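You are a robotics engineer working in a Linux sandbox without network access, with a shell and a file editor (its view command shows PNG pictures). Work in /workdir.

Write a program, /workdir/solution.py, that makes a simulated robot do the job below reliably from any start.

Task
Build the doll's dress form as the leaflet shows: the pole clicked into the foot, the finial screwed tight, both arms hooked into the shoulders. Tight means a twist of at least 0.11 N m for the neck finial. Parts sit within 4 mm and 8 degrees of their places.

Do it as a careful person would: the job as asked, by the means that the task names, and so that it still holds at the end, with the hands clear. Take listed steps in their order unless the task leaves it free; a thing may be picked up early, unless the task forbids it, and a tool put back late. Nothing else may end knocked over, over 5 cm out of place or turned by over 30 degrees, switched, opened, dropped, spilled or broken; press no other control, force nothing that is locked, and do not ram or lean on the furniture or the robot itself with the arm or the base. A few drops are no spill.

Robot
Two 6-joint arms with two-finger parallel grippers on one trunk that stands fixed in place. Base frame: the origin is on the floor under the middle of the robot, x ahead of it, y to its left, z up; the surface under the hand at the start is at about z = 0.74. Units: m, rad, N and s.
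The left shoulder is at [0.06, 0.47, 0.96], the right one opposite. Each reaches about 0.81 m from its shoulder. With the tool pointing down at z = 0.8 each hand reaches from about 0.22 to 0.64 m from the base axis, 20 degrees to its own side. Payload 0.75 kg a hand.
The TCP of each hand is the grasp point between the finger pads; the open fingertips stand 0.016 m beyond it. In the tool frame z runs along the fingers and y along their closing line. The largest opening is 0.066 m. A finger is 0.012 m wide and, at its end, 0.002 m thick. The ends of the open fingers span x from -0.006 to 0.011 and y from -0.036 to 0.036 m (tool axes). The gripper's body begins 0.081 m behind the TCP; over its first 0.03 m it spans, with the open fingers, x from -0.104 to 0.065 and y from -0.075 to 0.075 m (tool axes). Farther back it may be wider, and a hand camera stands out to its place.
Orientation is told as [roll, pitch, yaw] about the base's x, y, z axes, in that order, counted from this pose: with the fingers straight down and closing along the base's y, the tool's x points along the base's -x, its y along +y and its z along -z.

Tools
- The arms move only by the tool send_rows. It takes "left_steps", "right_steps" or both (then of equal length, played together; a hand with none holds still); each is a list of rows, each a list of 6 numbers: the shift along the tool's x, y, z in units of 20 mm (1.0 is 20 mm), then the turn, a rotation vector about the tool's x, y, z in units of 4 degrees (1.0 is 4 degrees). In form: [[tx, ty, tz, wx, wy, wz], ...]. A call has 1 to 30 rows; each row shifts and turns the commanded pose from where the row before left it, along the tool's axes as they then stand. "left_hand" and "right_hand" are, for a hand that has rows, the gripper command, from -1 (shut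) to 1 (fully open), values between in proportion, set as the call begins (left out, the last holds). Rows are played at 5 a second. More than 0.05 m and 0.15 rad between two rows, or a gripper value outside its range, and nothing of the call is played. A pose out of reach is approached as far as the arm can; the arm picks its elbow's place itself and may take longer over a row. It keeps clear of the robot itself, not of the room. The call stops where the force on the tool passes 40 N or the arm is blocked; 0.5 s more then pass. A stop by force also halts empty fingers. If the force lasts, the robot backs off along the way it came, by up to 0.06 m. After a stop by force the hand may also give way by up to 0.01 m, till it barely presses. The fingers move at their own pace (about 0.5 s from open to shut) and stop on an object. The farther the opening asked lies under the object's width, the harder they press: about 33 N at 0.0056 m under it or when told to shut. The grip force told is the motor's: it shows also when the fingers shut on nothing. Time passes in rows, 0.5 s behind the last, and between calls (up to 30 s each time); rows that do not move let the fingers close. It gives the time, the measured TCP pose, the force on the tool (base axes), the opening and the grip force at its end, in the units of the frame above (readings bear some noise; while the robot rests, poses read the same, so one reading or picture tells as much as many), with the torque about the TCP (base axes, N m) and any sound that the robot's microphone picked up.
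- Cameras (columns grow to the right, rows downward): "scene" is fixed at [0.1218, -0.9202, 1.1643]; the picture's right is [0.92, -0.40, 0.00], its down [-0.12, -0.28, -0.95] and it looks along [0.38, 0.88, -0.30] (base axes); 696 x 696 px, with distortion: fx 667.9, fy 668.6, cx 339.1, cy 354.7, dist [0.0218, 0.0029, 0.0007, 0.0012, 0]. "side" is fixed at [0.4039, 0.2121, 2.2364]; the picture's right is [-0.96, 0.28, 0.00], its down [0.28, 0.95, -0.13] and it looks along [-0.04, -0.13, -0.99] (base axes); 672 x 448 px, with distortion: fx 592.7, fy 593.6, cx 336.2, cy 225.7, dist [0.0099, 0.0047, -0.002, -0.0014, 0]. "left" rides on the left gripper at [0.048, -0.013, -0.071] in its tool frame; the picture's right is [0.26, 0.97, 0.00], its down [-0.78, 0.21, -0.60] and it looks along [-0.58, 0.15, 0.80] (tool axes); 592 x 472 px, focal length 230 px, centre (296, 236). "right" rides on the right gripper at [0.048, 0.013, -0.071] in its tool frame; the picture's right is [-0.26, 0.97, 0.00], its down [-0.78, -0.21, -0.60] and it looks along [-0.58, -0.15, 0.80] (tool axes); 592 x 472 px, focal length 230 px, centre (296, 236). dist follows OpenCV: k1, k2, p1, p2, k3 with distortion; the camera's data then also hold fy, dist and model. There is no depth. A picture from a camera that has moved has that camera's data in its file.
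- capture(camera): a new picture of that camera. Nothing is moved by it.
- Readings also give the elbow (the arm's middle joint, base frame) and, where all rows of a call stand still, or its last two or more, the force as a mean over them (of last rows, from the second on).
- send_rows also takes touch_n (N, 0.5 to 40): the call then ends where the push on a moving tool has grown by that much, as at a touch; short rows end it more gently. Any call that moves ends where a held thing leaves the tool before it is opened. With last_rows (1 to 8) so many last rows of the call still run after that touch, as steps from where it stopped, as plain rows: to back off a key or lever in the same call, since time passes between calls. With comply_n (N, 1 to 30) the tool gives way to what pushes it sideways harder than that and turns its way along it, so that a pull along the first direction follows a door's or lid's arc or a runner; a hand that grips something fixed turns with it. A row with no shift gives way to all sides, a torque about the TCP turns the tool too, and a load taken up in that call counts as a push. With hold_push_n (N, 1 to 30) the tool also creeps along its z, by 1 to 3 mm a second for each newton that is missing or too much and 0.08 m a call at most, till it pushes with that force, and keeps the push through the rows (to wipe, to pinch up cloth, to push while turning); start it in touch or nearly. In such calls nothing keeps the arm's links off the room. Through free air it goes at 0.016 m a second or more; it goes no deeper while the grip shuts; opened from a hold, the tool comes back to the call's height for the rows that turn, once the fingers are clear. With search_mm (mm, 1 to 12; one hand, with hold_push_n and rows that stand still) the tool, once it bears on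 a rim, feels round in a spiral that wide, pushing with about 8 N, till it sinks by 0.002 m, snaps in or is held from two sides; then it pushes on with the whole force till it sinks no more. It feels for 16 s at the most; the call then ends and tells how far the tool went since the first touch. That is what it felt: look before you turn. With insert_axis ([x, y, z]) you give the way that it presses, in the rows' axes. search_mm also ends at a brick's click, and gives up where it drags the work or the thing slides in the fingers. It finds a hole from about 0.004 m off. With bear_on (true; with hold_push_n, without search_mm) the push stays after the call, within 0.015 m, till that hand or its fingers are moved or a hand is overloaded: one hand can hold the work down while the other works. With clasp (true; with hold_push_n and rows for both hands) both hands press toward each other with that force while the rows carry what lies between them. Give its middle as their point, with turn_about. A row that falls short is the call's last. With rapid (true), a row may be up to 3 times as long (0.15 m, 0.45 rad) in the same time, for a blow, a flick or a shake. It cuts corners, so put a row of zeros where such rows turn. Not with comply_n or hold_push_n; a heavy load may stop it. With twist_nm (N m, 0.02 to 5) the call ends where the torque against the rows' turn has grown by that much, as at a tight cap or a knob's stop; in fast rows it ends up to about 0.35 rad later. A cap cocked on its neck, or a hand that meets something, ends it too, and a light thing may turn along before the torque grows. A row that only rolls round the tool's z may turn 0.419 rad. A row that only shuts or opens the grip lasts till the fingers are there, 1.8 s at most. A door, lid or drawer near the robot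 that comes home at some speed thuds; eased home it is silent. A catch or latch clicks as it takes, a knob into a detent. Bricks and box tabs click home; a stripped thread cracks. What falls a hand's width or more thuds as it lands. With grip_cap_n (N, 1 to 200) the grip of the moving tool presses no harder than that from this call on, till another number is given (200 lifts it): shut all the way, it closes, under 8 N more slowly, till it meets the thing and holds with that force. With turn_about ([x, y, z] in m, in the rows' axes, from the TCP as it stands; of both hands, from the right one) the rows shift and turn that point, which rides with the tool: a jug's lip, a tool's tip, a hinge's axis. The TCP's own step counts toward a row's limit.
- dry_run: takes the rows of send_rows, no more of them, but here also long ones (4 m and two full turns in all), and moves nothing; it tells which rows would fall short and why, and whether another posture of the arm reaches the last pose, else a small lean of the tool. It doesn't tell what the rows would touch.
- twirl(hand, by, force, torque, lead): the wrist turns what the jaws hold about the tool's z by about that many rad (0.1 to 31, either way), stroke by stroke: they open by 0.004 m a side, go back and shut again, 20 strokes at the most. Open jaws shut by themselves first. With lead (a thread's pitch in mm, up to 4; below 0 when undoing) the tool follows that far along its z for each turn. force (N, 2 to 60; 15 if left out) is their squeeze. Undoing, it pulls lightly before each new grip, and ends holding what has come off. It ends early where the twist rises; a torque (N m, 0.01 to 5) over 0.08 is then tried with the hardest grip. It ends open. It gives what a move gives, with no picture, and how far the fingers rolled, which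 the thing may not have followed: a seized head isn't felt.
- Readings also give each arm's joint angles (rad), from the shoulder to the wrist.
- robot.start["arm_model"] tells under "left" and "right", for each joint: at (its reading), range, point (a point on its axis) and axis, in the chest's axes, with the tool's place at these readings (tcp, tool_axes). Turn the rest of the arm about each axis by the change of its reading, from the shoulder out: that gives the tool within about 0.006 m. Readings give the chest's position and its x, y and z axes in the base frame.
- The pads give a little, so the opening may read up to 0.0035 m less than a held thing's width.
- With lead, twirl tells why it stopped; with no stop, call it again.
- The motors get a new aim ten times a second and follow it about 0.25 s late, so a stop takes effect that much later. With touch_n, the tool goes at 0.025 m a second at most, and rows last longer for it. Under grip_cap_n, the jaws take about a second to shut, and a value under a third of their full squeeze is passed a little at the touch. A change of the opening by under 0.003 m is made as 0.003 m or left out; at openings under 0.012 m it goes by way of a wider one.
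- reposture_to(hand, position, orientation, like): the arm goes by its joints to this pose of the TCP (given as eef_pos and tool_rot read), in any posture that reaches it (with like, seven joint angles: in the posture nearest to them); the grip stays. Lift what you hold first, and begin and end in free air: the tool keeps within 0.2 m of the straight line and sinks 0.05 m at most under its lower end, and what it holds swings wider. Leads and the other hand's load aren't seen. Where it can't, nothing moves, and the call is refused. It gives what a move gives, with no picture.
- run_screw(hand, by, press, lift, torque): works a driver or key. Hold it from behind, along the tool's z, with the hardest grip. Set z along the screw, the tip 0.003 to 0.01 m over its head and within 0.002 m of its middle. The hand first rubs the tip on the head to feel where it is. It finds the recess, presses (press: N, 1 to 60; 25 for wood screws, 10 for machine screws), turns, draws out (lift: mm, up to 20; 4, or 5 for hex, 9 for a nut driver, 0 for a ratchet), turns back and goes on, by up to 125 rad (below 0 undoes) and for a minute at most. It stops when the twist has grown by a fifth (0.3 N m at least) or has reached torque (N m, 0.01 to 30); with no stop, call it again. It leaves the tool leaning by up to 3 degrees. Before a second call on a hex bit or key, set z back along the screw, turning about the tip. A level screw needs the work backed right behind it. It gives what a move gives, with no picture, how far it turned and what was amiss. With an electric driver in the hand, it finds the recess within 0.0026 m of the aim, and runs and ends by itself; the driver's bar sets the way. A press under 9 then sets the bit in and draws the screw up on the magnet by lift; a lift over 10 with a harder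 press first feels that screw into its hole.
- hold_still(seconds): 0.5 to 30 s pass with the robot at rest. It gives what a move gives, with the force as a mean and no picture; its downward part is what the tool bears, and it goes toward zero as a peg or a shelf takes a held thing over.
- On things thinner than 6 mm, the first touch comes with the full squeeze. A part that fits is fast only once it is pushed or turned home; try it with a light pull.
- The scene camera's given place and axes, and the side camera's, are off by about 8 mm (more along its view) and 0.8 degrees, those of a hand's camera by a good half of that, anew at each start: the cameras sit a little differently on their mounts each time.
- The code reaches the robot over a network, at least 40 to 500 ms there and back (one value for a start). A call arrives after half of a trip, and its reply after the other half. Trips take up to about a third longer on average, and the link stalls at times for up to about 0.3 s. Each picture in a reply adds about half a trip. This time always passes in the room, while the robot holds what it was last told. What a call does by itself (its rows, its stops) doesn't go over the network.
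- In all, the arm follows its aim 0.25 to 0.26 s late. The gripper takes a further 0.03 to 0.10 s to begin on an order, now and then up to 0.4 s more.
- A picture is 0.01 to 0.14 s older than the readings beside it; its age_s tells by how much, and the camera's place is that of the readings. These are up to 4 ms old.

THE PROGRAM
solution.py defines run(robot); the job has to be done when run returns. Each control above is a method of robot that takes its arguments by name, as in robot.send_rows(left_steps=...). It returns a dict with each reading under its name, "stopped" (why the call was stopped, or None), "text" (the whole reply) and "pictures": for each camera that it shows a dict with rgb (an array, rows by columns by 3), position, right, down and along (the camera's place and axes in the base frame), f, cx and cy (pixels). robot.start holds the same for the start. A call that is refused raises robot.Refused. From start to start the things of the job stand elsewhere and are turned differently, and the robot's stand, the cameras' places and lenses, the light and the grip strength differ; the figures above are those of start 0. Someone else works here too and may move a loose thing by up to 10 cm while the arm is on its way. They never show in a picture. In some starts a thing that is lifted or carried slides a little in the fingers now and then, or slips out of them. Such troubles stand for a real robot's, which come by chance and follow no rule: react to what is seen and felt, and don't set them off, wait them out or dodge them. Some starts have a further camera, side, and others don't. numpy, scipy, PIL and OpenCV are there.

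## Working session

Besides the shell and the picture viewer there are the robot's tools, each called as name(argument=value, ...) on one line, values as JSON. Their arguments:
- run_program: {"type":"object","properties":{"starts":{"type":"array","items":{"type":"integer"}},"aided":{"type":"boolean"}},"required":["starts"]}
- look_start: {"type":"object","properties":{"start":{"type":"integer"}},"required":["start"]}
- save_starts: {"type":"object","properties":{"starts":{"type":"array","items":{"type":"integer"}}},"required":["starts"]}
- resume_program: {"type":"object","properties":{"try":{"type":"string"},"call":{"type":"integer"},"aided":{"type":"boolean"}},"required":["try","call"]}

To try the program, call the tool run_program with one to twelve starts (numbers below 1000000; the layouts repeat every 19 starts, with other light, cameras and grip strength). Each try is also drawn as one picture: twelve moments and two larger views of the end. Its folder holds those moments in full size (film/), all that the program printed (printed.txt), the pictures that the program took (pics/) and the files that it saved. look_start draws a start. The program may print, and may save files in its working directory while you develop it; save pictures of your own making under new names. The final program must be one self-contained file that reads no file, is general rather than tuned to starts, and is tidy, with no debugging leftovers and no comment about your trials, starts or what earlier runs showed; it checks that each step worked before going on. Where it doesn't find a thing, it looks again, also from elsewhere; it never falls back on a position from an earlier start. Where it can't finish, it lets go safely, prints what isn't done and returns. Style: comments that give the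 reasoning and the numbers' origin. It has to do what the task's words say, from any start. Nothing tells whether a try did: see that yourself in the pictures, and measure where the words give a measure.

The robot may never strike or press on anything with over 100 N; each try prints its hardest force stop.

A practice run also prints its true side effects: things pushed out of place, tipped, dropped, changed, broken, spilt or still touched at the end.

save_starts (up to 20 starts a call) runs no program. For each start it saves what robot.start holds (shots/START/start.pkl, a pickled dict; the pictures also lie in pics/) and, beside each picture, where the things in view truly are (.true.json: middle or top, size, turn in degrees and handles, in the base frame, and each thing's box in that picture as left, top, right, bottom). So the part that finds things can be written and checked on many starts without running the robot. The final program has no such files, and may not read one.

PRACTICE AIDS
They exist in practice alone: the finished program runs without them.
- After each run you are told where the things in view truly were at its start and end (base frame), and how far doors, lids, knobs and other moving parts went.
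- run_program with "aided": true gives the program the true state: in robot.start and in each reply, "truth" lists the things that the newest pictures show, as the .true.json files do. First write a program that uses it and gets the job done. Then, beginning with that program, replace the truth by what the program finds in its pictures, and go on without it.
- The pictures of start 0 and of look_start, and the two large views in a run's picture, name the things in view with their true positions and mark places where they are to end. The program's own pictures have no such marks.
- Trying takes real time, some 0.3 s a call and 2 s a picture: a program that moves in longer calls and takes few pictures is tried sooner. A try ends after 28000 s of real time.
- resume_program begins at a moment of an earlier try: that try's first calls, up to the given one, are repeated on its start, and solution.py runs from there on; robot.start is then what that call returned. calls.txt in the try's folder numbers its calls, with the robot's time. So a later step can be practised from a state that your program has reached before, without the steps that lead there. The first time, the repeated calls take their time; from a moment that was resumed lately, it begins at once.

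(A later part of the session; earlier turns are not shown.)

```bash
cd /workdir/dev; ls; wc -l src/*; cat build.py; cat src/a_head* src/b_arm* src/c_grid*
```

```text
__pycache__
an1.py
an10.py
an11.py
an12.py
an13.py
an2.py
an3.py
an4.py
an5.py
an6.py
an7.py
an8.py
an9.py
bot.py
build.py
cal1.pkl
cal1.py
cal2.py
carve.py
cmp.py
col.py
dims.py
dims2.py
ed.py
exp
fake.py
fing.py
fv.py
grid0.py
gridfit.py
kin.py
lagfit.py
lagfit2.py
lib.py
mont.py
mv.py
off.py
plot.py
shapes0.py
src
src_028
stiff.py
sv.py
t1.py
t10.py
t11.py
t12.py
t2.py
t3.py
t4.py
t5.py
t6.py
t7.py
t8.py
t9.py
tl.py
tq.py
true025.pkl
truths.py
view.py
vz.py
   90 src/a_head.py
  120 src/b_arm.py
  160 src/c_grid.py
  114 src/d_shape.py
   57 src/e_parts.py
  157 src/f_vision.py
  123 src/f_wchart.py
  142 src/g_move.py
  132 src/h_room.py
   84 src/i_search.py
  168 src/j_hand.py
  339 src/k_job.py
 1686 total
import glob,sys
src=''.join(open(f).read() for f in sorted(glob.glob('/workdir/dev/src/*.py')))
open('/workdir/dev/lib.py','w').write(src)
if len(sys.argv)>1:
    src+=open('/workdir/dev/exp/dbg.py').read()+open(f'/workdir/dev/exp/{sys.argv[1]}.py').read()
open('/workdir/solution.py','w').write(src)
compile(src,'solution.py','exec')
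"""Build the doll's dress form as the leaflet shows."""
import collections
import contextlib
import copy
import functools
import itertools

import cv2
import numpy as np

TABLE = 0.74              # height of the bench, from the task's text
MM = 1e-3
DEG = np.pi / 180
X, Y, Z = np.eye(3)


class Stuck(Exception):
    """A step could not be done."""


class Lost(Stuck):
    """A part is not where it was thought to be."""


# ---------------------------------------------------------------------------
# Poses are 4 x 4 matrices.

def unit(v):
    return v / np.maximum(np.linalg.norm(v, axis=-1, keepdims=True), 1e-12)


def norm(v):
    return float(np.linalg.norm(v))


def rot(vector):
    return cv2.Rodrigues(np.asarray(vector, float))[0]


def rotvec(R):
    return cv2.Rodrigues(np.ascontiguousarray(R[:3, :3]))[0].ravel()


def pose(p=(0, 0, 0), R=np.eye(3)):
    T = np.eye(4)
    T[:3, :3], T[:3, 3] = R, p
    return T


def inv(T):
    return pose(-T[:3, :3].T @ T[:3, 3], T[:3, :3].T)


def apply(T, points):
    return np.asarray(points) @ T[:3, :3].T + T[:3, 3]


def moved(T, shift=(0, 0, 0), turn=(0, 0, 0)):
    """T shifted, and turned about its own origin, both in the outer frame's axes."""
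    return pose(T[:3, 3] + shift, rot(turn) @ T[:3, :3])


def offset(T, goal):
    """The shift and the turn that `moved` needs to take T to the goal."""
    return np.r_[goal[:3, 3] - T[:3, 3], rotvec(goal[:3, :3] @ T[:3, :3].T)]


def apart(T, U):
    """The distance between two poses, with turns counted at 0.2 m, the length of a hand."""
    return norm(offset(T, U) * np.repeat([1, 0.2], 3))


def wrap(angle, period=2 * np.pi):
    return (angle + period / 2) % period - period / 2


def heading(v):
    return float(np.arctan2(v[1], v[0]))


def level(azimuth):
    return np.array([np.cos(azimuth), np.sin(azimuth), 0.0])


DOWN = np.diag([-1.0, 1.0, -1.0])      # the tool's axes at roll = pitch = yaw = 0


def hand_pose(p, azimuth, tilt):
    """Fingers down, then tipped by `tilt` toward `azimuth`; the closing line stays level."""
    return pose(p, rot(azimuth * Z) @ rot(-tilt * Y) @ DOWN)


# ---------------------------------------------------------------------------
# The arms

JOINTS = [0, 1, 3, 4, 5, 6]            # the third of the seven readings is always zero
LINK_TO_TOOL = np.array([[0, 0, 1.0], [0, 1, 0], [-1, 0, 0]])


class Arm:
    """Kinematics of one arm, and what is known of its state.

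    `bias` (added to the joint readings) and `mount` (the camera on the tool) are
    found from the pictures, see Calibration.
    """

    # Fitted to where moves end: by how much (rad) a joint sags per metre of the hand's lever,
    # and by how much it trails its command, without load and per metre of that lever.
    SAG = np.array([0, 52, 26, 78, 22, 0]) * 1e-3
    FRICTION, GEAR_FRICTION = np.array([[2, 2, 6.5, 2.5, 2.5, 1.5], [0, 39, 0, 0, 0, 0]]) * 1e-3
    STIFFNESS = np.array([100, 240, 450, 60, 200, 10])   # N m per rad, from readings while pressing

    def __init__(self, name, start):
        self.name = name
        self.side = 1 if name == "right" else -1      # the left arm is the right one's mirror image
        model = start["arm_model"][name]
        points = np.array(model["point"]) + np.round(start["chest position"], 3)
        tcp = np.array(model["tcp"]) + np.round(start["chest position"], 3)
        self.shoulder = points[1]
        upper = points[3] - points[1]
        self.lengths = norm(upper), norm(points[5] - points[3]), norm(tcp - points[5])
        self.crank = np.arccos(upper[2] / norm(upper)) - model["at"][1]
        self.limits = np.array(model["range"])[JOINTS]
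        self.q = np.array(model["at"])[JOINTS]
        self.command = self.fk(self.q)
        self.told_mount = inv(self.command) @ camera_pose(start["pictures"][name])
        self.mount = self.told_mount
        self.bias = np.zeros(6)
        self.droop = np.zeros(6)                      # what `lead` leaves over, learnt from where moves end
        self.held = None
        self.mat_colour = None
        self.read(start)

    def frames(self, q):
        """The tool's pose, and a point on each joint's axis with that axis."""
        upper, fore, tool = self.lengths
        base = rot(self.side * q[0] * Z)
        forearm = base @ rot((q[1] + q[2] - np.pi / 2) * Y)
        rolled = forearm @ rot(self.side * q[3] * X)
        hand = rolled @ rot(q[4] * Y) @ rot(self.side * q[5] * X)
        elbow = self.shoulder + upper * base @ [np.sin(q[1] + self.crank), 0, np.cos(q[1] + self.crank)]
        wrist = elbow + fore * forearm[:, 0]
        points = np.array([self.shoulder, self.shoulder, elbow, wrist, wrist, wrist])
        axes = np.array([self.side * Z, base[:, 1], base[:, 1], self.side * forearm[:, 0],
                         rolled[:, 1], self.side * hand[:, 0]])
        return pose(wrist + tool * hand[:, 0], hand @ LINK_TO_TOOL), points, axes

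    def fk(self, q):
        return self.frames(q)[0]

    def jacobian(self, q, point=(0, 0, 0)):
        """How a point of the tool (tool axes) shifts, and the tool turns, with the joints."""
        T, points, axes = self.frames(q)
        return np.r_[np.cross(axes, apply(T, point) - points).T, axes.T]

    def ik(self, T):
        """Joint angles with the elbow up and the wrist bent down, or None if out of reach."""
        upper, fore, tool = self.lengths
        v = T[:3, 3] - tool * T[:3, 2] - self.shoulder
        r = norm(v)
        if not 0.1 < r < upper + fore:
            return None
        lean = np.arccos(v[2] / r) - np.arccos((upper ** 2 + r ** 2 - fore ** 2) / (2 * upper * r))
        bend = np.arccos((r ** 2 - upper ** 2 - fore ** 2) / (2 * upper * fore))
        forearm = rot(heading(v) * Z) @ rot((lean + bend - np.pi / 2) * Y)
        W = forearm.T @ T[:3, :3] @ LINK_TO_TOOL.T
        return np.array([self.side * heading(v), lean - self.crank, bend + self.crank,
                         self.side * np.arctan2(W[1, 0], -W[2, 0]), np.arccos(np.clip(W[0, 0], -1, 1)),
                         self.side * np.arctan2(W[0, 1], W[0, 2])])

    def ease(self, T):
        """How far (rad) the posture for T is from a joint's end, a stretched elbow or a straight wrist."""
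        q = self.ik(T)
        if q is None:
            return -1.0
        ends = np.minimum(q - self.bias - self.limits[:, 0], self.limits[:, 1] - q + self.bias)
        return min(ends.min(), q[2] - self.crank - 0.2, q[4] - 0.15, 2.5 - abs(q[3]))

    def lead(self, q, way=0):
        """The command that lets the joints rest at the readings q, when they last went this way (-1 to 1 each)."""
        lever = self.jacobian(q, -0.1 * Z)[2]
        return self.fk(q + self.droop + self.SAG * lever + way * (self.FRICTION + self.GEAR_FRICTION * np.abs(lever)))

    def read(self, reply):
        """Take over a reply. The TCP's position is told finer than the joint angles, so it refines them."""
        q = np.array(reply[self.name + "_joint angles"])[JOINTS]
        J = self.jacobian(q)[:3]
        miss = np.array(reply[self.name + "_eef_pos"]) - self.fk(q)[:3, 3]
        self.q = q + J.T @ np.linalg.solve(J @ J.T + 0.01 * np.eye(3), miss)
        self.gap = reply[self.name + "_finger_gap"]
        self.force = np.array(reply[self.name + "_force"])

    @property
    def tool(self):
        """Where the tool truly is."""
        return self.fk(self.q + self.bias)

    def release(self):
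        """Note that the held part is free now, where the hand has it."""
        part, self.held = self.held, None
        part.pose = self.tool @ part.pose
        return part

    def outward(self, point):
        return heading(point - self.shoulder)


def camera_pose(picture):
    U, _, V = np.linalg.svd(np.c_[picture["right"], picture["down"], picture["along"]])
    return pose(picture["position"], U @ V)


# ---------------------------------------------------------------------------
# Self-calibration. The readings are off by millimetres and degrees, while the fits have
# 0.3 mm of play. The cutting mat's ruled squares give a hand camera's true pose.

SQUARE = 0.05             # the ruling's pitch, measured against the trays' known size


def mat_mask(rgb):
    r, g, b = cv2.GaussianBlur(rgb.astype(np.float32), (0, 0), 1.5).transpose(2, 0, 1)
    green = (g > 1.08 * r) & (g > 1.05 * b)
    if green.sum() < 500:
        return np.zeros(green.shape, np.uint8)
    green &= g > 0.42 * np.percentile(g[green], 75)      # the black fingers mirror the mat dimly
    return cv2.morphologyEx(green.astype(np.uint8), cv2.MORPH_CLOSE, np.ones((3, 3)))


def ruling_points(rgb):
    """Points on the crests of the mat's pale lines, and the lines' normals, in pixels."""
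    mat = cv2.erode(mat_mask(rgb), np.ones((11, 11))) > 0
    if not mat.any():
        return np.zeros((0, 2)), np.zeros((0, 2))
    light = np.log(cv2.GaussianBlur(rgb.astype(np.float32) @ np.float32([.45, .4, .15]), (0, 0), 1.2) + 8)
    gx, gy, xx, yy, xy = (cv2.Sobel(light, -1, i, j) / (8 if i + j == 1 else 4)
                          for i, j in ((1, 0), (0, 1), (2, 0), (0, 2), (1, 1)))
    curve = np.maximum(np.hypot((xx - yy) / 2, xy) - (xx + yy) / 2, 1e-6)
    angle = 0.5 * np.arctan2(-2 * xy, yy - xx)
    to_crest = (gx * np.cos(angle) + gy * np.sin(angle)) / curve
    grain = 1.48 * np.median(np.abs(xx[mat]))
    crest = mat & (np.abs(to_crest) < 0.6) & (curve > max(2.5 * grain, 0.003))
    crest[:3] = crest[-3:] = crest[:, :3] = crest[:, -3:] = False
    _, labels, stats, _ = cv2.connectedComponentsWithStats(crest.astype(np.uint8))
    crest &= stats[labels, cv2.CC_STAT_AREA] >= 8
    c, s, total = (cv2.GaussianBlur(crest * curve * w, (0, 0), 2.5)
                   for w in (np.cos(2 * angle), np.sin(2 * angle), 1))
    crest &= np.hypot(c, s) > 0.8 * total                # straight runs only, no crossings
    v, u = np.nonzero(crest)
    own, mean = angle[crest], 0.5 * np.arctan2(s, c)[crest]
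    points = np.c_[u, v] + to_crest[crest][:, None] * np.c_[np.cos(own), np.sin(own)]
    return points, np.c_[np.cos(mean), np.sin(mean)]


def pose_over_mat(picture, guess, slack):
    """The camera's pose in the mat's frame (lines at whole squares, the mat at z = 0).

    Returns it with its information matrix, or None if too little ruling shows.
    `slack` is how far (rad) the guess's turn may be off.
    """
    uv, n = ruling_points(picture["rgb"])
    p, R = guess[:3, 3], guess[:3, :3]
    rays = np.c_[(uv - (picture["cx"], picture["cy"])) / picture["f"], np.ones(len(uv))]
    steep = unit(rays) @ R[2] < -0.3
    rays, n = rays[steep], n[steep]
    if len(rays) < 150:
        return None
    # The turn: each bit of line spans a plane with the camera that must hold the x or the y axis.
    planes = unit(np.cross(rays, np.c_[-n[:, 1], n[:, 0], np.zeros(len(n))]))
    for scale in (0.12, 0.08, 0.05, 0.03, 0.03, 0.03):
        W = planes @ R.T
        k = (np.abs(W[:, 0]) < np.abs(W[:, 1])).astype(int)      # the coordinate that the line keeps
        along = np.eye(3)[1 - k]
        r, J = (W * along).sum(1), np.cross(W, along)
        w = 0.1 / (scale * (1 + (r / scale) ** 2)) ** 2
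        R = rot(-np.linalg.solve((J.T * w) @ J + np.eye(3) / slack ** 2,
                                 (J.T * w) @ r + rotvec(R @ guess[:3, :3].T) / slack ** 2)) @ R
    rays, k = rays[np.abs(r) < 0.08], k[np.abs(r) < 0.08]
    if min(k.sum(), (1 - k).sum()) < 40:
        return None
    # The height at which the lines repeat with the right pitch; their phase gives x and y.
    i, D = np.arange(len(k)), rays @ R.T
    heights = p[2] + np.arange(-0.4, 0.4, 0.02) * slack
    waves = unit(D)[:, 2] ** 2 * np.exp(-2j * np.pi * heights[:, None] * D[i, k] / D[:, 2] / SQUARE)
    waves = np.c_[waves[:, k == 0].sum(1), waves[:, k == 1].sum(1)]
    best = np.abs(waves).sum(1).argmax()
    xy = -np.angle(waves[best]) / (2 * np.pi) * SQUARE
    p = np.r_[p[:2] + wrap(xy - p[:2], SQUARE), heights[best]]
    # All six together, on the points' distance from their lines in pixels.
    for scale in (4, 3, 2, 1.5, 1, 0.7, 0.5, 0.5):
        D = rays @ R.T
        line = np.round((p[k] - p[2] * D[i, k] / D[:, 2]) / SQUARE) * SQUARE
        plane, by_shift = np.zeros((2, len(k), 3))
        plane[i, k], plane[:, 2] = -p[2], p[k] - line
        by_shift[i, k], by_shift[:, 2] = D[:, 2], -D[i, k]
        gain = picture["f"] / np.linalg.norm((plane @ R)[:, :2], axis=1)
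        r, J = (plane * D).sum(1) * gain, np.c_[by_shift, np.cross(D, plane)] * gain[:, None]
        w = 1 / (1 + (r / scale) ** 2) ** 2
        info = (J.T * w) @ J + 10 * np.eye(6)
        step = -np.linalg.solve(info, (J.T * w) @ r)
        p, R = p + step[:3], rot(step[3:]) @ R
    # Neighbouring points err alike, so each counts as if good to 1 px though they scatter by 0.2.
    return (pose(p, R), info) if np.mean(np.abs(r) < 1) > 0.85 else None


class Calibration:
    """Least squares for both arms' joint biases and camera mounts and for where the mat lies."""

    # Expected sizes: per arm six biases, the mount's shift and turn; then the mat's x, y and turn.
    SPREAD = np.r_[np.tile(np.r_[.008, .005, .005, .03, .02, .08, [.004] * 3, [.008] * 3], 2), 1, 1, .01]
    # What the model leaves unexplained in one picture.
    NOISE = np.diag(np.r_[[0.3 * MM] * 3, [1.2e-3] * 3] ** 2)

    def __init__(self, arms):
        self.arms = arms
        self.x = np.zeros(len(self.SPREAD))
        self.sights = []

    @property
    def mat(self):
        return pose((self.x[24], self.x[25], TABLE), rot(self.x[26] * Z))

    def count(self, arm):
        return sum(sight[0] is arm for sight in self.sights)

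    def locate(self, arm, picture):
        """The true pose of the camera for a new picture, which also betters the calibration."""
        q = arm.ik(camera_pose(picture) @ inv(arm.told_mount))
        if q is not None and np.abs(q - arm.q).max() < 0.2:
            arm.q = q
        settled = self.count(arm) >= 5
        guess = arm.tool @ arm.mount
        tries = (pose_over_mat(picture, inv(self.mat) @ guess, slack) for slack in (0.07, 0.03, 0.01)[2 * settled:])
        found = next(filter(None, tries), None)
        if found is None:
            return guess
        seen, cov = found[0], np.linalg.inv(found[1])
        miss = offset(guess, self.mat @ seen)
        if settled and (norm(miss[:3]) > 8 * MM or norm(miss[3:]) > 2 * DEG):
            return guess
        if not settled:
            # All squares look alike. The camera's turn and height, which don't hang on that,
            # first take out most of the arm's error; then the nearest square is the right one.
            self.solve(self.sights + [(arm, arm.q, seen, cov + np.diag([1, 1, 0, 0, 0, 0]))])
            place = (inv(self.mat) @ arm.tool @ arm.mount)[:2, 3]
            seen[:2, 3] = place + wrap(seen[:2, 3] - place, SQUARE)
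        self.sights.append((arm, arm.q, seen, cov))
        self.solve(self.sights)
        guess = arm.tool @ arm.mount
        step = self.NOISE @ np.linalg.solve(self.NOISE + cov, offset(guess, self.mat @ seen))
        return moved(guess, step[:3], step[3:])

    def solve(self, sights):
        for _ in range(3 if len(sights) < 16 else 1):
            H, g = np.diag(self.SPREAD ** -2), -self.x / self.SPREAD ** 2
            for arm, q, seen, cov in sights:
                T, at = arm.fk(q + arm.bias), 12 * self.arms.index(arm)
                camera = self.mat @ seen
                J = np.zeros((6, len(self.x)))
                J[:, at:at + 6] = arm.jacobian(q + arm.bias, arm.mount[:3, 3])
                J[:3, at + 6:at + 9] = J[3:, at + 9:at + 12] = T[:3, :3]
                J[0, 24] = J[1, 25] = J[5, 26] = -1
                J[:3, 26] = -np.cross(Z, camera[:3, 3] - self.mat[:3, 3])
                miss, W = offset(T @ arm.mount, camera), np.linalg.inv(self.NOISE + cov)
                if self.count(arm) > 6:                  # a picture taken under load counts less
                    W /= max(1, miss @ W @ miss / 12)
                H += J.T @ W @ J
                g += J.T @ W @ miss
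            self.x += np.linalg.solve(H, g)
            for arm, x in zip(self.arms, self.x[:24].reshape(2, 12)):
                arm.bias, arm.mount = x[:6].copy(), moved(arm.told_mount, x[6:9], x[9:])
```

```bash
cd /workdir/dev; cat src/g_move* src/h_room* src/i_search*
```

```text
# ---------------------------------------------------------------------------
# Moving the hands

OPEN = 0.066


def line(arm, start, goal, pace):
    """Joint angles along a straight way, or None if it leaves the arm's reach."""
    step = offset(start, goal)
    n = int(max(norm(step[:3]) / pace, norm(step[3:]) / (4 * pace))) + 1
    path = [arm.ik(moved(start, k * step[:3], k * step[3:])) for k in np.arange(1, n + 1) / n]
    return None if any(q is None for q in path) else path


def arc(arm, start, goal, pace):
    """Joint angles straight from one posture to another, easing off and in."""
    a, b = arm.ik(start), arm.ik(goal)
    n = int(1.3 * max(norm(goal[:3, 3] - start[:3, 3]) / pace, np.abs(b - a).max() / (4 * pace))) + 1
    t = np.arange(1, n + 1) / n
    return list(a + np.outer(t - np.sin(2 * np.pi * t) / (4 * np.pi), b - a))


def backed(T, distance):
    return moved(T, -distance * T[:3, 2])


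class Body:
    """Both arms, moved in terms of where their tools truly are."""

    def __init__(self, robot):
        self.robot = robot
        self.left, self.right = self.arms = [Arm(name, robot.start) for name in ("left", "right")]
        self.calibration = Calibration(self.arms)
        self.reply, self.sounds, self.stopped = robot.start, "", ""
        for arm in self.arms:
            self.regain(arm)

    def other(self, arm):
        return self.left if arm is self.right else self.right

    def hear(self, reply):
        self.reply = reply
        self.sounds += str(reply.get("heard", ""))
        for arm in self.arms:
            arm.read(reply)

    def picture(self, arm):
        return self.robot.capture(camera=arm.name)["pictures"][arm.name]

    def look(self, arm):
        """A new view, placed by the arm's own readings: their error then cancels for what that arm does."""
        return View(self.picture(arm), arm.tool @ arm.mount, arm, self.arms)

    def send(self, arm, commands, gap=None, **options):
        """Lead the commanded pose through `commands`. False if the robot stopped on the way."""
        rows, poses, T = [], [], arm.command
        for goal in commands:
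            step = offset(T, goal)
            roll = np.abs(np.r_[step[:3], np.cross(step[3:], T[:3, 2])]).max() < 1e-8
            n = int(max(norm(step[:3]) / 0.048, norm(step[3:]) / (0.41 if roll else 0.145))) + 1     # a row's limits
            for _ in range(n):
                rows.append((np.r_[step[:3] @ T[:3, :3] / 0.02, step[3:] @ T[:3, :3] / (4 * DEG)] / n).round(6).tolist())
                T = moved(T, step[:3] / n, step[3:] / n)
                poses.append(T)
        if gap is not None:
            options[arm.name + "_hand"] = float(np.clip(2 * gap / OPEN - 1, -1, 1))
        for i in range(0, len(rows), 30):
            self.hear(self.robot.send_rows(**{arm.name + "_steps": rows[i:i + 30]}, **options))
            arm.command, self.stopped = poses[:i + 30][-1], self.reply["stopped"] or ""
            if self.stopped:
                self.regain(arm)
            for hand in self.arms:
                if hand.held and hand.gap < 0.3 * hand.held.width:
                    raise Lost("the %s slipped out of the fingers" % hand.release().name)
            if self.stopped:
                return False
        return True

    def regain(self, arm):
        """Rows count from the commanded pose, which is unknown at the start and after a stop; name it anew."""
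        T = arm.lead(arm.q)
        M = T[:3, :3] @ DOWN
        angles = [np.arctan2(M[2, 1], M[2, 2]), -np.arcsin(M[2, 0]), np.arctan2(M[1, 0], M[0, 0])]
        try:
            self.hear(self.robot.reposture_to(hand=arm.name, position=T[:3, 3].tolist(),
                                              orientation=[float(a) for a in angles],
                                              like=np.insert(arm.q, 2, 0).tolist()))
        except self.robot.Refused:
            T = arm.fk(arm.q)
        arm.command = T

    def follow(self, arm, path, free=True, **options):
        """Take the joints along `path`, each one's command leading by its friction."""
        commands, way, mark = [], np.zeros(6), arm.q + arm.bias
        for q in path:
            going = np.abs(q - mark) > 1e-3
            way, mark = np.where(going, np.sign(q - mark), way), np.where(going, q, mark)
            commands.append(arm.lead(q - arm.bias, way))
        # Shoulder and elbow would creep on under their lead, so most of it is taken off once they are there.
        rest = arm.lead(path[-1] - arm.bias, way * (1, 0.3, 0.3, 1, 1, 1))
        done = self.send(arm, commands + [commands[-1]] * 2 + [rest], **options)
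        if free and not done:
            raise Stuck("the %s hand was stopped on its way" % arm.name)
        if free:
            arm.droop = np.clip(0.9 * arm.droop + 0.3 * (path[-1] - arm.bias - arm.q) * np.abs(way), -0.01, 0.01)
        return done

    def press(self, arm, force, point):
        """Change the command so that a point of the tool, which bears on something, pushes with this force."""
        torque = arm.jacobian(arm.q, point)[:3].T @ (force + arm.force)
        return self.send(arm, [arm.fk(arm.ik(arm.command) + 0.7 * torque / arm.STIFFNESS)] * 2)

    def glide(self, arm, goal, pace=0.02, **options):
        path = line(arm, arm.tool, goal, pace)
        if path is None:
            raise Stuck("a pose is out of reach")
        return self.follow(arm, path, **options)

    def trim(self, arm, goal, point=np.zeros(3), across=0.8 * MM, up=2.5 * MM, turn=1 * DEG, tries=5):
        """Bring a point of the tool to its place at `goal` within these tolerances."""
        for left in range(tries, -1, -1):
            miss = offset(arm.tool @ pose(point), goal @ pose(point))
            if norm(miss[:2]) < across and abs(miss[2]) < up and norm(miss[3:]) < turn:
                return True
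            if left:
                # The shoulder sticks most and does little but lift, so it stays out while the height will do.
                used = [0, 2, 3, 4, 5] if abs(miss[2]) < up else list(range(6))
                weight = 1 / np.r_[across, across, 2 * up, [turn] * 3]
                q = arm.q + arm.bias
                q[used] += np.linalg.lstsq(arm.jacobian(q, point)[:, used] * weight[:, None], miss * weight)[0]
                self.follow(arm, [q])
        return False

    def grip(self, arm, gap, force=200):
        self.send(arm, [arm.command] * (2 if force == 200 else 5), gap, grip_cap_n=force)

    def roll(self, arm, angle, step=0.4, **options):
        """Turn the last joint alone, which keeps the tool's axis exactly where it is."""
        turns = np.linspace(0, angle, 2 + int(abs(angle) / step))[1:]
        return self.send(arm, [arm.command @ pose(R=rot(a * Z)) for a in turns], **options)


# ---------------------------------------------------------------------------
# The bench: what lies where, and ways through it

FOREARM = 0.045           # half the thickness of forearm and wrist


class Bench(Body):
    def __init__(self, robot):
        super().__init__(robot)
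        self.parts = kit()
        self.foot, self.pole, *self.blocks, self.finial = self.parts[:-2]
        self.waist, self.shoulder, self.doll_arms = self.blocks[3], self.blocks[6], self.parts[-2:]
        self.built = {self.foot: np.eye(4)}              # the form so far, in the foot's frame
        self.furnishing = None

    def home(self, arm):
        return hand_pose((0.33, -0.3 * arm.side, 0.98), 25 * DEG * arm.side, 15 * DEG)

    def place_of(self, part):
        if part in self.built:
            return None if self.foot.pose is None else self.foot.pose @ self.built[part]
        return next((arm.tool @ part.pose for arm in self.arms if arm.held is part), part.pose)

    def things(self, but=()):
        return [(part, T) for part in self.parts if part not in but and (T := self.place_of(part)) is not None]

    def solids(self, but=()):
        return np.concatenate([NO_SOLIDS] + [carried(T, part.shape.solids) for part, T in self.things(but)])

    def obstacles(self, but=()):
        """Points on all that the hands must keep off."""
        fixed = self.furnishing.points if self.furnishing else np.zeros((0, 3))
        return np.concatenate([apply(T, part.shape.points) for part, T in self.things(but)] + [fixed])

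    def arm_points(self, arm, T):
        elbow, wrist = arm.frames(arm.ik(T))[1][2:4]
        forearm = np.linspace(elbow, wrist, 10)[:, None] + FOREARM * np.r_[np.eye(3), -np.eye(3)]
        return np.r_[apply(T, hand_shape(round(arm.gap / MM)).points), forearm.reshape(-1, 3)]

    def clearance(self, arm, poses, points, gap, load=None, tips=True, floor=True):
        """The least room that an arm, with a `load` (shape, pose in the tool), has at these poses.

        The fingers are known and placed best, so their room counts threefold.
        """
        shape = hand_shape(round(gap / MM), tips)
        if load:
            shape = Shape(parts=[(shape, np.eye(4)), load])
        room, wall = 0.1, self.furnishing.wall if self.furnishing else np.inf
        for T in poses:
            if arm.ik(T) is None:
                return -1.0
            own, near = apply(T, shape.points), apply(inv(T), points)
            near = near[((near > shape.points.min(0) - room) & (near < shape.points.max(0) + room)).all(1)]
            elbow, wrist = arm.frames(arm.ik(T))[1][2:4]
            share = np.clip((points - elbow) @ (wrist - elbow) / arm.lengths[1] ** 2, 0, 1)
            room = min(room, own[:, 2].min() - TRAY * floor, wall - max(own[:, 1].max(), wrist[1] + FOREARM),
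                       np.maximum(own[:, 0] - 0.18, own[:, 2] - 0.84).min(),         # the robot's own stand
                       np.linalg.norm(points - elbow - np.outer(share, wrist - elbow), axis=1).min(initial=1) - FOREARM,
                       distance(shape.solids[6:], near).min(initial=room),
                       3 * distance(shape.solids[:6], near).min(initial=room))
        return room

    def travel(self, arm, goal, gap=None, may_ask=True):
        """Go to a pose through free air, by way of poses above and behind its ends if need be.

        With `may_ask`, the other hand is sent out of the way where it hinders.
        """
        if arm.ik(goal) is None:
            raise Stuck("a pose is out of reach")
        other, start = self.other(arm), arm.tool
        load = arm.held and (arm.held.shape, arm.held.pose)
        if may_ask and self.clearance(arm, [goal], self.arm_points(other, other.tool), OPEN, load, floor=False) < 0.02:
            self.park(other)
        points = np.r_[self.obstacles([arm.held]), self.arm_points(other, other.tool)]

        def room(poses):
            return self.clearance(arm, poses, points, max(arm.gap, gap or 0), load)

        def ways_out(T):
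            return [[]] + [[via] for via in (moved(T, 0.06 * Z), backed(T, 0.07), backed(moved(T, 0.07 * Z), 0.08),
                                             moved(T, 0.08 * level(arm.outward(T[:3, 3]) + np.pi)))
                           if arm.ease(via) > 0 and room([via]) > 0.015]

        need, best = min(0.02, 0.8 * room([start]), 0.8 * room([goal])), (-np.inf, None)
        routes = [[start] + a + middle + b + [goal] for middle in ([], [self.home(arm)])
                  for a in ways_out(start) for b in ways_out(goal)]
        for route in sorted(routes, key=len):
            legs = list(zip(route, route[1:]))
            least = room([arm.fk(q) for leg in legs for q in arc(arm, *leg, 0.025)])
            best = max(best, (least, legs), key=lambda b: b[0])
            if least >= need:
                break
        if best[0] < 0.5 * need and may_ask:
            self.park(other)
            return self.travel(arm, goal, gap, False)
        if best[0] < min(need, 0.003):
            raise Stuck("no free way for the %s hand" % arm.name)
        return self.follow(arm, [q for leg in best[1] for q in arc(arm, *leg, 0.04)], gap=gap)

    def park(self, arm):
        if apart(arm.tool, self.home(arm)) > 0.02:
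            self.travel(arm, self.home(arm), may_ask=False)

    def aimed(self, arm, target, azimuth, elevation, reach):
        """The pose from which the camera sees `target` clear above the fingertips."""
        T = hand_pose((0, 0, 0), azimuth, 75 * DEG - elevation)
        sight = level(azimuth) * np.cos(elevation) - Z * np.sin(elevation)
        return moved(T, target - reach * sight - (T @ arm.mount)[:3, 3])

    def watch(self, arm, target, elevation, azimuth=None, reach=0.16, busy=(), anew=False):
        """Bring this hand's camera to bear on a point, out of the way of the other hand at the poses `busy`.

        With `anew` it looks from another side than it does now.
        """
        if arm.held:
            raise Stuck("the %s hand is not free" % arm.name)
        other = self.other(arm)
        points = np.concatenate([self.obstacles()] + [self.arm_points(other, T) for T in [other.tool, *busy]])
        azimuth = arm.outward(target) if azimuth is None else azimuth
        options = sorted(itertools.product((0, -20, 20, -40, 40, -60, 60), (0, 15, -15, 30), (0, 2, 4, 7, 11)),
                         key=lambda o: abs(o[0]) / 10 + abs(o[1]) / 5 + o[2])
        for turn, rise, further in options:
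            T = self.aimed(arm, target, azimuth + turn * DEG, elevation + rise * DEG, reach + further * 0.01)
            if anew and T[:3, 1] @ arm.tool[:3, 1] > np.cos(35 * DEG):
                continue
            if arm.ease(T) > 0.1 and self.clearance(arm, [T], points, OPEN) > 0.025:
                if apart(arm.tool, T) > 0.015 or arm.gap < 0.06:
                    self.travel(arm, T, OPEN, may_ask=False)
                return
        raise Stuck("no place to look from")


# ---------------------------------------------------------------------------
# Keeping track of the parts

# Poses (x, y, z, azimuth, tilt) from which the left hand, and mirrored the right, sees its half of the bench.
# They also bend the wrist in different ways, which the calibration needs.
SURVEY = [(.44, .22, .98, 10, 0), (.42, .38, .95, 20, -20), (.3, .45, .92, 10, 25), (.24, .3, .99, 0, -5),
          (.33, .16, .9, -70, 20), (.4, .16, .9, -40, -15)]


class Watcher(Bench):
    def survey(self):
        """Look the whole bench over with both hands, and find all that is not built in yet."""
        shots = []
        if not self.furnishing:
            shots = [(arm, self.robot.start["pictures"][arm.name], self.robot.start) for arm in self.arms]
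            for arm, picture, _ in shots:
                self.calibration.locate(arm, picture)
        for arm in self.arms:
            for x, y, z, azimuth, tilt in SURVEY:
                T = hand_pose((x, -y * arm.side, z), -azimuth * DEG * arm.side, tilt * DEG)
                if self.clearance(arm, [T], self.obstacles(), OPEN) > 0.03:
                    self.travel(arm, T, OPEN)
                    shots.append((arm, self.picture(arm), self.reply))
                    self.calibration.locate(arm, shots[-1][1])
            self.park(arm)
        now, views = self.reply, []
        for arm, picture, then in shots:                 # once more, now that the calibration has settled
            self.hear(then)
            views.append(View(picture, self.calibration.locate(arm, picture), arm, self.arms))
        self.hear(now)
        if min(map(self.calibration.count, self.arms)) < 5:
            raise Stuck("the mat's ruling is not to be seen")
        self.furnishing = self.furnishing or Furnishing(views)
        self.spot([part for part in self.parts if part not in self.built or self.pole not in self.built], views)

    def spot(self, parts, views):
        find(parts, views, self.furnishing, self.solids(parts))

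    def search(self, part):
        """Find a loose part again: around its last place, and failing that all over the bench."""
        if part.pose is not None:
            place, views = apply(part.pose, part.middle) * (1, 1, 0) + TRAY * Z, []
            arm = min(self.arms, key=lambda arm: norm(place - arm.shoulder))
            self.park(self.other(arm))
            for turn, elevation in ((-35, 60), (0, 80), (35, 60)):
                with contextlib.suppress(Stuck):
                    self.watch(arm, place, elevation * DEG, arm.outward(place) + turn * DEG, 0.26)
                    views.append(self.look(arm))
            part.pose = None
            if len(views) > 1:
                self.spot([part], views)
        if part.pose is None:
            self.survey()
        if part.pose is None:
            raise Stuck("the %s is nowhere to be seen" % part.name)

    def refit(self, part, views):
        """Better the pose of a part that lies on the bench."""
        T, support = fit_resting(part, part.pose, views, 3 * MM, 4 * DEG, self.solids([part]))
        if support < 0.5:
            raise Lost("the %s has moved" % part.name)
        part.pose = T

    def refit_form(self, views, shift=1.5 * MM, turn=STILL, turns=(0,), datum=None):
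        """Better the pose of the form, by all of it or by one part, trying it turned by each of `turns`."""
        parts = [datum] if datum else list(self.built)
        shape = Shape(parts=[(part.shape, self.built[part]) for part in parts])
        fits = [fit(shape, moved(self.foot.pose, turn=a * Z), views, [shift, shift, 1 * MM, STILL, STILL, turn],
                    solids=self.solids(parts)) for a in turns]
        T, support = max(fits, key=lambda f: f[1])
        if support < 0.35:
            raise Lost("the form has moved")
        self.foot.pose = T

    def seated(self, part, seat, views):
        """Whether the views show the part at this place of the form, within the task's 4 mm and 8 degrees."""
        T = self.foot.pose @ seat
        # Its lower edge is left out, since the top of the block below would pass for it.
        seen, support = fit(part.shape.above(1 * MM), T, views, [1.5 * MM] * 3 + [1.5 * DEG] * 2 + [3 * DEG],
                            part.middle, solids=self.solids([part]))
        miss = offset(T @ pose(part.middle), seen @ pose(part.middle))
        return support > 0.4 and norm(miss[:3]) < 4 * MM and norm(miss[3:]) < 8 * DEG
```

```bash
cd /workdir/dev; cat src/j_hand*; cat src/e_parts*
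```

```text
# ---------------------------------------------------------------------------
# Taking parts up and letting them go

PAD = 9 * MM              # the pads bear this far beyond the TCP
HOVER = 0.06 * Z


# A way for a part: its poses as it comes in and as it is let go, how good that is (0 to 1), and its seat in the form.
Way = collections.namedtuple("Way", "entry end merit seat", defaults=(1, None))
# Its worth is the least ease of the arm on that way, less for want of room, for a wide swing and by the way's merit.
Plan = collections.namedtuple("Plan", "worth arm grasp way gap", defaults=(0, None, None, None, None))
POOR, GOOD = 0.06, 0.15


def grasps(part, place):
    """Poses of the tool, in the part's frame, in which it can take the part lying at that place."""
    floor = apply(place, part.shape.points)[:, 2].min()
    body = hand_shape(round(part.width / MM)).solids[6:]
    for azimuth, tilt in itertools.product(part.sides, range(0, 91, 5)):
        T = backed(hand_pose(part.grip_point, azimuth * DEG, tilt * DEG), PAD) @ pose(R=rot(part.flip * Z))
        lowest = apply(place @ T, FINGER[-1])[:, 2].min()
        T = moved(T, max(0, floor + 1.5 * MM - lowest) * place[2, :3])           # the tips stay above the floor
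        if (place @ T)[2, 2] < -0.2 and distance(body, apply(inv(T), part.shape.points)).min() > 0.015:
            yield T


class Handler(Watcher):
    def opening(self, part):
        return min(OPEN, part.width + 0.02)

    def plan(self, part, place, ways):
        """The best hand, grasp and way for a part that lies at this place."""
        options, best = [], Plan()
        for arm, grasp in itertools.product(self.arms, list(grasps(part, place))):
            T = place @ grasp
            ease = min(arm.ease(T), arm.ease(moved(T, HOVER)), 0.5)
            for way in ways if ease > 0 else ():
                least = min(ease, arm.ease(way.entry @ grasp), arm.ease(way.end @ grasp))
                if least > 0:
                    swing = np.abs(arm.ik(T) - arm.ik(way.entry @ grasp)).max()
                    options.append(Plan(way.merit * least / (1 + swing ** 2 / 10), arm, grasp, way))
        points = self.obstacles([part])
        for worth, arm, grasp, way, _ in sorted(options, key=lambda plan: -plan.worth):
            if worth <= best.worth:
                break
            # The fingers open less where little room is. They are wedges, so grazing a rim does no harm.
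            near = apply(inv(place @ grasp), points[np.linalg.norm(points - place[:3, 3], axis=1) < 0.25])
            for gap in self.opening(part), part.width + 7 * MM:
                tips = distance(hand_shape(round(gap / MM)).solids[:6], near).min(initial=1)
                if tips > 10 * MM:
                    break
            worth *= min(1, (tips + 6 * MM) / 0.012)
            taking = [moved(place @ grasp, k * HOVER) for k in (0, 0.5)]
            giving = [moved(way.entry @ grasp, k * (way.end - way.entry)[:3, 3]) for k in (1, 0.6, 0.3, 0)]
            for poses, width in (giving, part.width + 6 * MM), (taking, gap):
                if worth > best.worth:
                    worth *= min(1, self.clearance(arm, poses, points, width, tips=False) / 0.012)
            if worth > best.worth:
                best = Plan(worth, arm, grasp, way, gap)
        return best

    def free_places(self, part, like):
        """Poses, in no order, in which the part could lie on the bench as it does at `like`, with room around it."""
        random, cells = np.random.default_rng(0), np.argwhere(self.furnishing.area)
        points, up = self.obstacles([part]), max(part.ups, key=lambda up: up @ like[2, :3])
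        for x, y in random.permutation(cells)[:1500]:
            T = pose(SPACE[x, y, 0] * (1, 1, 0) + self.furnishing.floor[x, y] * Z, rot(random.uniform(0, 2 * np.pi) * Z))
            T = T @ resting(part, up)
            if (any(0.3 < norm(T[:3, 3] - arm.shoulder) < 0.6 for arm in self.arms)
                    and all(map(self.furnishing.bears, apply(T, part.shape.points[::5])))
                    and distance(part.shape.solids, apply(inv(T), points)).min() > 0.015):
                yield T

    def prepare(self, part, ways):
        """Plan a part's way. Where it lies ill for that, it is first laid down elsewhere."""
        direct = self.plan(part, part.pose, ways)
        if direct.worth > POOR:
            return direct
        worth, first = 1.5 * direct.worth, None
        for T in itertools.islice(self.free_places(part, part.pose), 80):
            onward = self.plan(part, T, ways)
            if onward.worth > worth:
                there = self.plan(part, part.pose, [Way(moved(T, HOVER), T)])
                if there.worth > worth:
                    worth, first = min(onward.worth, there.worth), there
            if worth > GOOD:
                break
        if first:
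            self.pick(part, first)
            self.put(first.arm, first.way.end)
            direct = self.plan(part, part.pose, ways)
        if not direct.worth:
            raise Stuck("no hand can bring the %s to its place" % part.name)
        return direct

    def pick(self, part, plan):
        arm, grasp = plan.arm, plan.grasp
        self.travel(arm, moved(part.pose @ grasp, HOVER), plan.gap)
        self.refit(part, [self.look(arm)])               # someone may have moved it meanwhile
        goal = part.pose @ grasp
        for gap in plan.gap, part.width + 4 * MM:        # a finger that lands on a rim may pass it closer in
            self.glide(arm, moved(goal, HOVER * 0.6), gap=gap)
            self.trim(arm, moved(goal, HOVER * 0.6), across=1 * MM, up=5 * MM, turn=2 * DEG)
            self.glide(arm, moved(goal, 3 * MM * Z), 0.012, free=False)
            if (arm.tool - goal)[2, 3] < 7 * MM:
                break
        else:
            raise Lost("the fingers do not get round the %s" % part.name)
        self.trim(arm, goal, across=1 * MM, up=1 * MM)
        self.grip(arm, 0)
        if abs(arm.gap + 2 * MM - part.width) > 4 * MM:  # the pads give by about 2 mm
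            raise Lost("the %s was missed" % part.name)
        arm.held, part.rest, part.pose = part, part.pose, inv(arm.tool) @ part.pose
        self.glide(arm, moved(goal, HOVER), 0.015)

    def let_go(self, arm, gap=None):
        part = arm.release()
        self.grip(arm, gap or self.opening(part))

    def put(self, arm, place):
        """Lay a held part on the bench."""
        part = arm.held
        self.travel(arm, moved(place, HOVER) @ inv(part.pose))
        part.pose, _ = self.refit_held(arm, [self.look(arm)], 1)
        self.glide(arm, moved(place, 4 * MM * Z) @ inv(part.pose), 0.012)
        self.glide(arm, place @ inv(part.pose), 0.004, free=False)
        self.let_go(arm)
        part.pose = pose(np.r_[part.pose[:2, 3], place[2, 3]], place[:3, :3])
        self.glide(arm, moved(arm.tool, HOVER), 0.015)

    def put_back(self, arm):
        """Lay a held part where it came from, or else anywhere that the hand can set it as it holds it."""
        part, points = arm.held, self.obstacles([arm.held])
        for T in itertools.chain([part.rest], self.free_places(part, part.rest)):
            poses = [moved(T, k * HOVER) @ inv(part.pose) for k in (0, 1)]
            if min(map(arm.ease, poses)) > 0.03 and self.clearance(arm, poses, points, arm.gap, tips=False) > 5 * MM:
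                return self.put(arm, T)
        raise Stuck("there is no place to put the %s down" % part.name)

    def refit_held(self, arm, views, slack):
        """Better the pose of a held part. It can slide along the pads and swing about their closing line."""
        part = arm.held
        closing = np.abs(part.pose[1, :3]) ** 2
        spread = slack * np.r_[2 - closing, 1.5 + 2 * closing] * np.repeat([MM, DEG], 3)
        return fit(part.shape, part.pose, views, spread, part.grip_point, arm, self.solids([part]))

    def compare(self, arm, datum=None, step_aside=None):
        """See a held part and the form from both hands, and better where each is against the other.

        `step_aside` takes the other hand to a second place to look from, which tells depth.
        """
        own, far, part = self.look(arm), [self.look(self.other(arm))], arm.held
        part.pose, support = max((self.refit_held(arm, [own], slack) for slack in (1, 2, 4)), key=lambda f: f[1])
        if support < 0.4:
            raise Lost("the %s has shifted in the fingers" % part.name)
        if step_aside:
            with contextlib.suppress(Stuck):
                step_aside()
                far.append(self.look(self.other(arm)))
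        # The arms' readings disagree by a few millimetres, so the far views are set right by the part itself.
        place = arm.tool @ part.pose
        seen, _ = fit(part.shape, place, far, [2 * MM] * 3 + [STILL] * 3, solids=self.solids([part]))
        for view in far:
            view.camera = moved(view.camera, (place - seen)[:3, 3])
        part.pose, _ = self.refit_held(arm, [own] + far, 0.7)
        self.refit_form([own] + far, turn=2 * DEG if datum else STILL, datum=datum)


# ---------------------------------------------------------------------------
# The kit. Sizes (mm) were measured in close pictures. Each part's z runs up the finished
# form from the middle of its underside, and its x along its longer width.

def square(z, x=0, half=(5.2, 5.2)):
    return rings((z, *half), sides=4, at=(x, 0, 0))


class Part:
    def __init__(self, name, colour, shape, period, grip_height, width, sides, ups=(Z,), flip=0, end=(0, 0, 0)):
        self.name, self.colour, self.shape = name, colour, shape
        self.turns = [pose(R=rot(a * DEG * Z)) for a in range(0, 360, period)]      # which leave it the same
        self.grip_point, self.width = grip_height * MM * Z, width * MM
        self.sides = sides                               # the azimuths (degrees) from which a hand may take it
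        self.ups = [unit(np.array(up, float)) for up in ups]      # which of its directions is up where it rests
        self.period, self.flip = period, flip            # flipped, the hand has its camera toward the part's top
        self.middle = (shape.points.min(0) + shape.points.max(0)) / 2 * Z
        self.height = shape.points[:, 2].max()
        self.end = np.array(end) * MM                    # its point that goes in first
        self.seat = None                                 # where it is to go, in the foot's frame
        self.rest = None                                 # where it was last picked up
        self.pose = None                                 # where it lies, or its pose in the hand that holds it


def kit():
    def block(name, colour, period, grip_height, *profile, slots=()):
        top = profile[-1][0]
        holes = [square(top)] + [square(top, x, (2.8, 5.85)) for x in slots]
        width = 2 * np.interp(grip_height, [ring[0] for ring in profile], [ring[-1] for ring in profile])
        sides = range(0, 360, 180 if period == 180 else 15)      # ovals fit the jaws only crosswise
        return Part(name, colour, Shape([rings(*profile)], holes), period, grip_height, width, sides)

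    ball = [(22.3 - 10.7 * np.cos(a), 10.7 * np.sin(a)) for a in np.linspace(0.5, 3.05, 9)]
    finial = Shape([rings((0, 16), (8.6, 16), (13.7, 6)), rings(*ball, sides=16)])
    pole = Shape([rings((0, 3.6), (3.5, 5), (240, 5), (244, 3.2), sides=4), rings((19, 11.8), (23, 11.8)),
                  rings((244, 2.8), (257.5, 2.8), sides=16)])
    arm = Shape([rings((0, 3), (1.5, 5.6), (4, 7.6), (8, 8.5), (53, 11.2), (96, 12), (108, 9.2), (110, 7.7), (112, 4.9),
                       sides=32),
                 boxes((112, -4, 38, -5, 5), (115, -4, 38, -5, 5)), boxes((96, 34, 38, -5, 5), (112, 34, 38, -5, 5))])
    lying = [(-0.12, 1, 0.03), (-0.12, -1, 0.03)]        # on its taper, with the hook's tip drooping
    return [block("foot", "iron", 90, 22, (0, 61.8), (6.9, 61.8), (10.6, 50), (20, 21.9), (27.8, 17.1)),
            Part("pole", "white", pole, 90, 120, 10, (0, 90, 180, 270), [X]),
            block("sleeve", "brown", 90, 36, (0, 11.9), (3.8, 14.2), (46.2, 14.2), (50, 11.9)),
            block("hip", "pink", 180, 25, (0, 40.3, 25.5), (4.3, 44.2, 27.9), (14.1, 46, 29), (30, 43.6, 27.4),
                  (46, 36.9, 23.2)),
            block("lower disc", "brown", 180, 4, (0, 36.4, 22.9), (8.9, 36.4, 22.9)),
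            block("waist", "pink", 180, 18, (0, 36, 22.7), (28, 36, 22.7)),
            block("upper disc", "brown", 180, 4, (0, 36.4, 22.9), (8.9, 36.4, 22.9)),
            block("chest", "pink", 180, 27, (0, 37.2, 23.3), (31, 46.3, 29.3), (36, 46, 29.1)),
            block("shoulder", "pink", 180, 10, (0, 46.3, 29.1), (8.1, 46.8, 29.4), (16.3, 43.3, 27.2),
                  (20.2, 33.6, 20.9), slots=(-26.1, 26.1)),
            block("neck", "pink", 90, 12, (0, 19), (24, 16)),
            Part("finial", "brown", finial, 15, 4, 32, range(0, 360, 15)),
            Part("first arm", "pink", arm, 360, 44, 21.4, (90, 270), lying, np.pi, (36, 0, 96)),
            Part("second arm", "pink", arm, 360, 44, 21.4, (90, 270), lying, np.pi, (36, 0, 96))]
```

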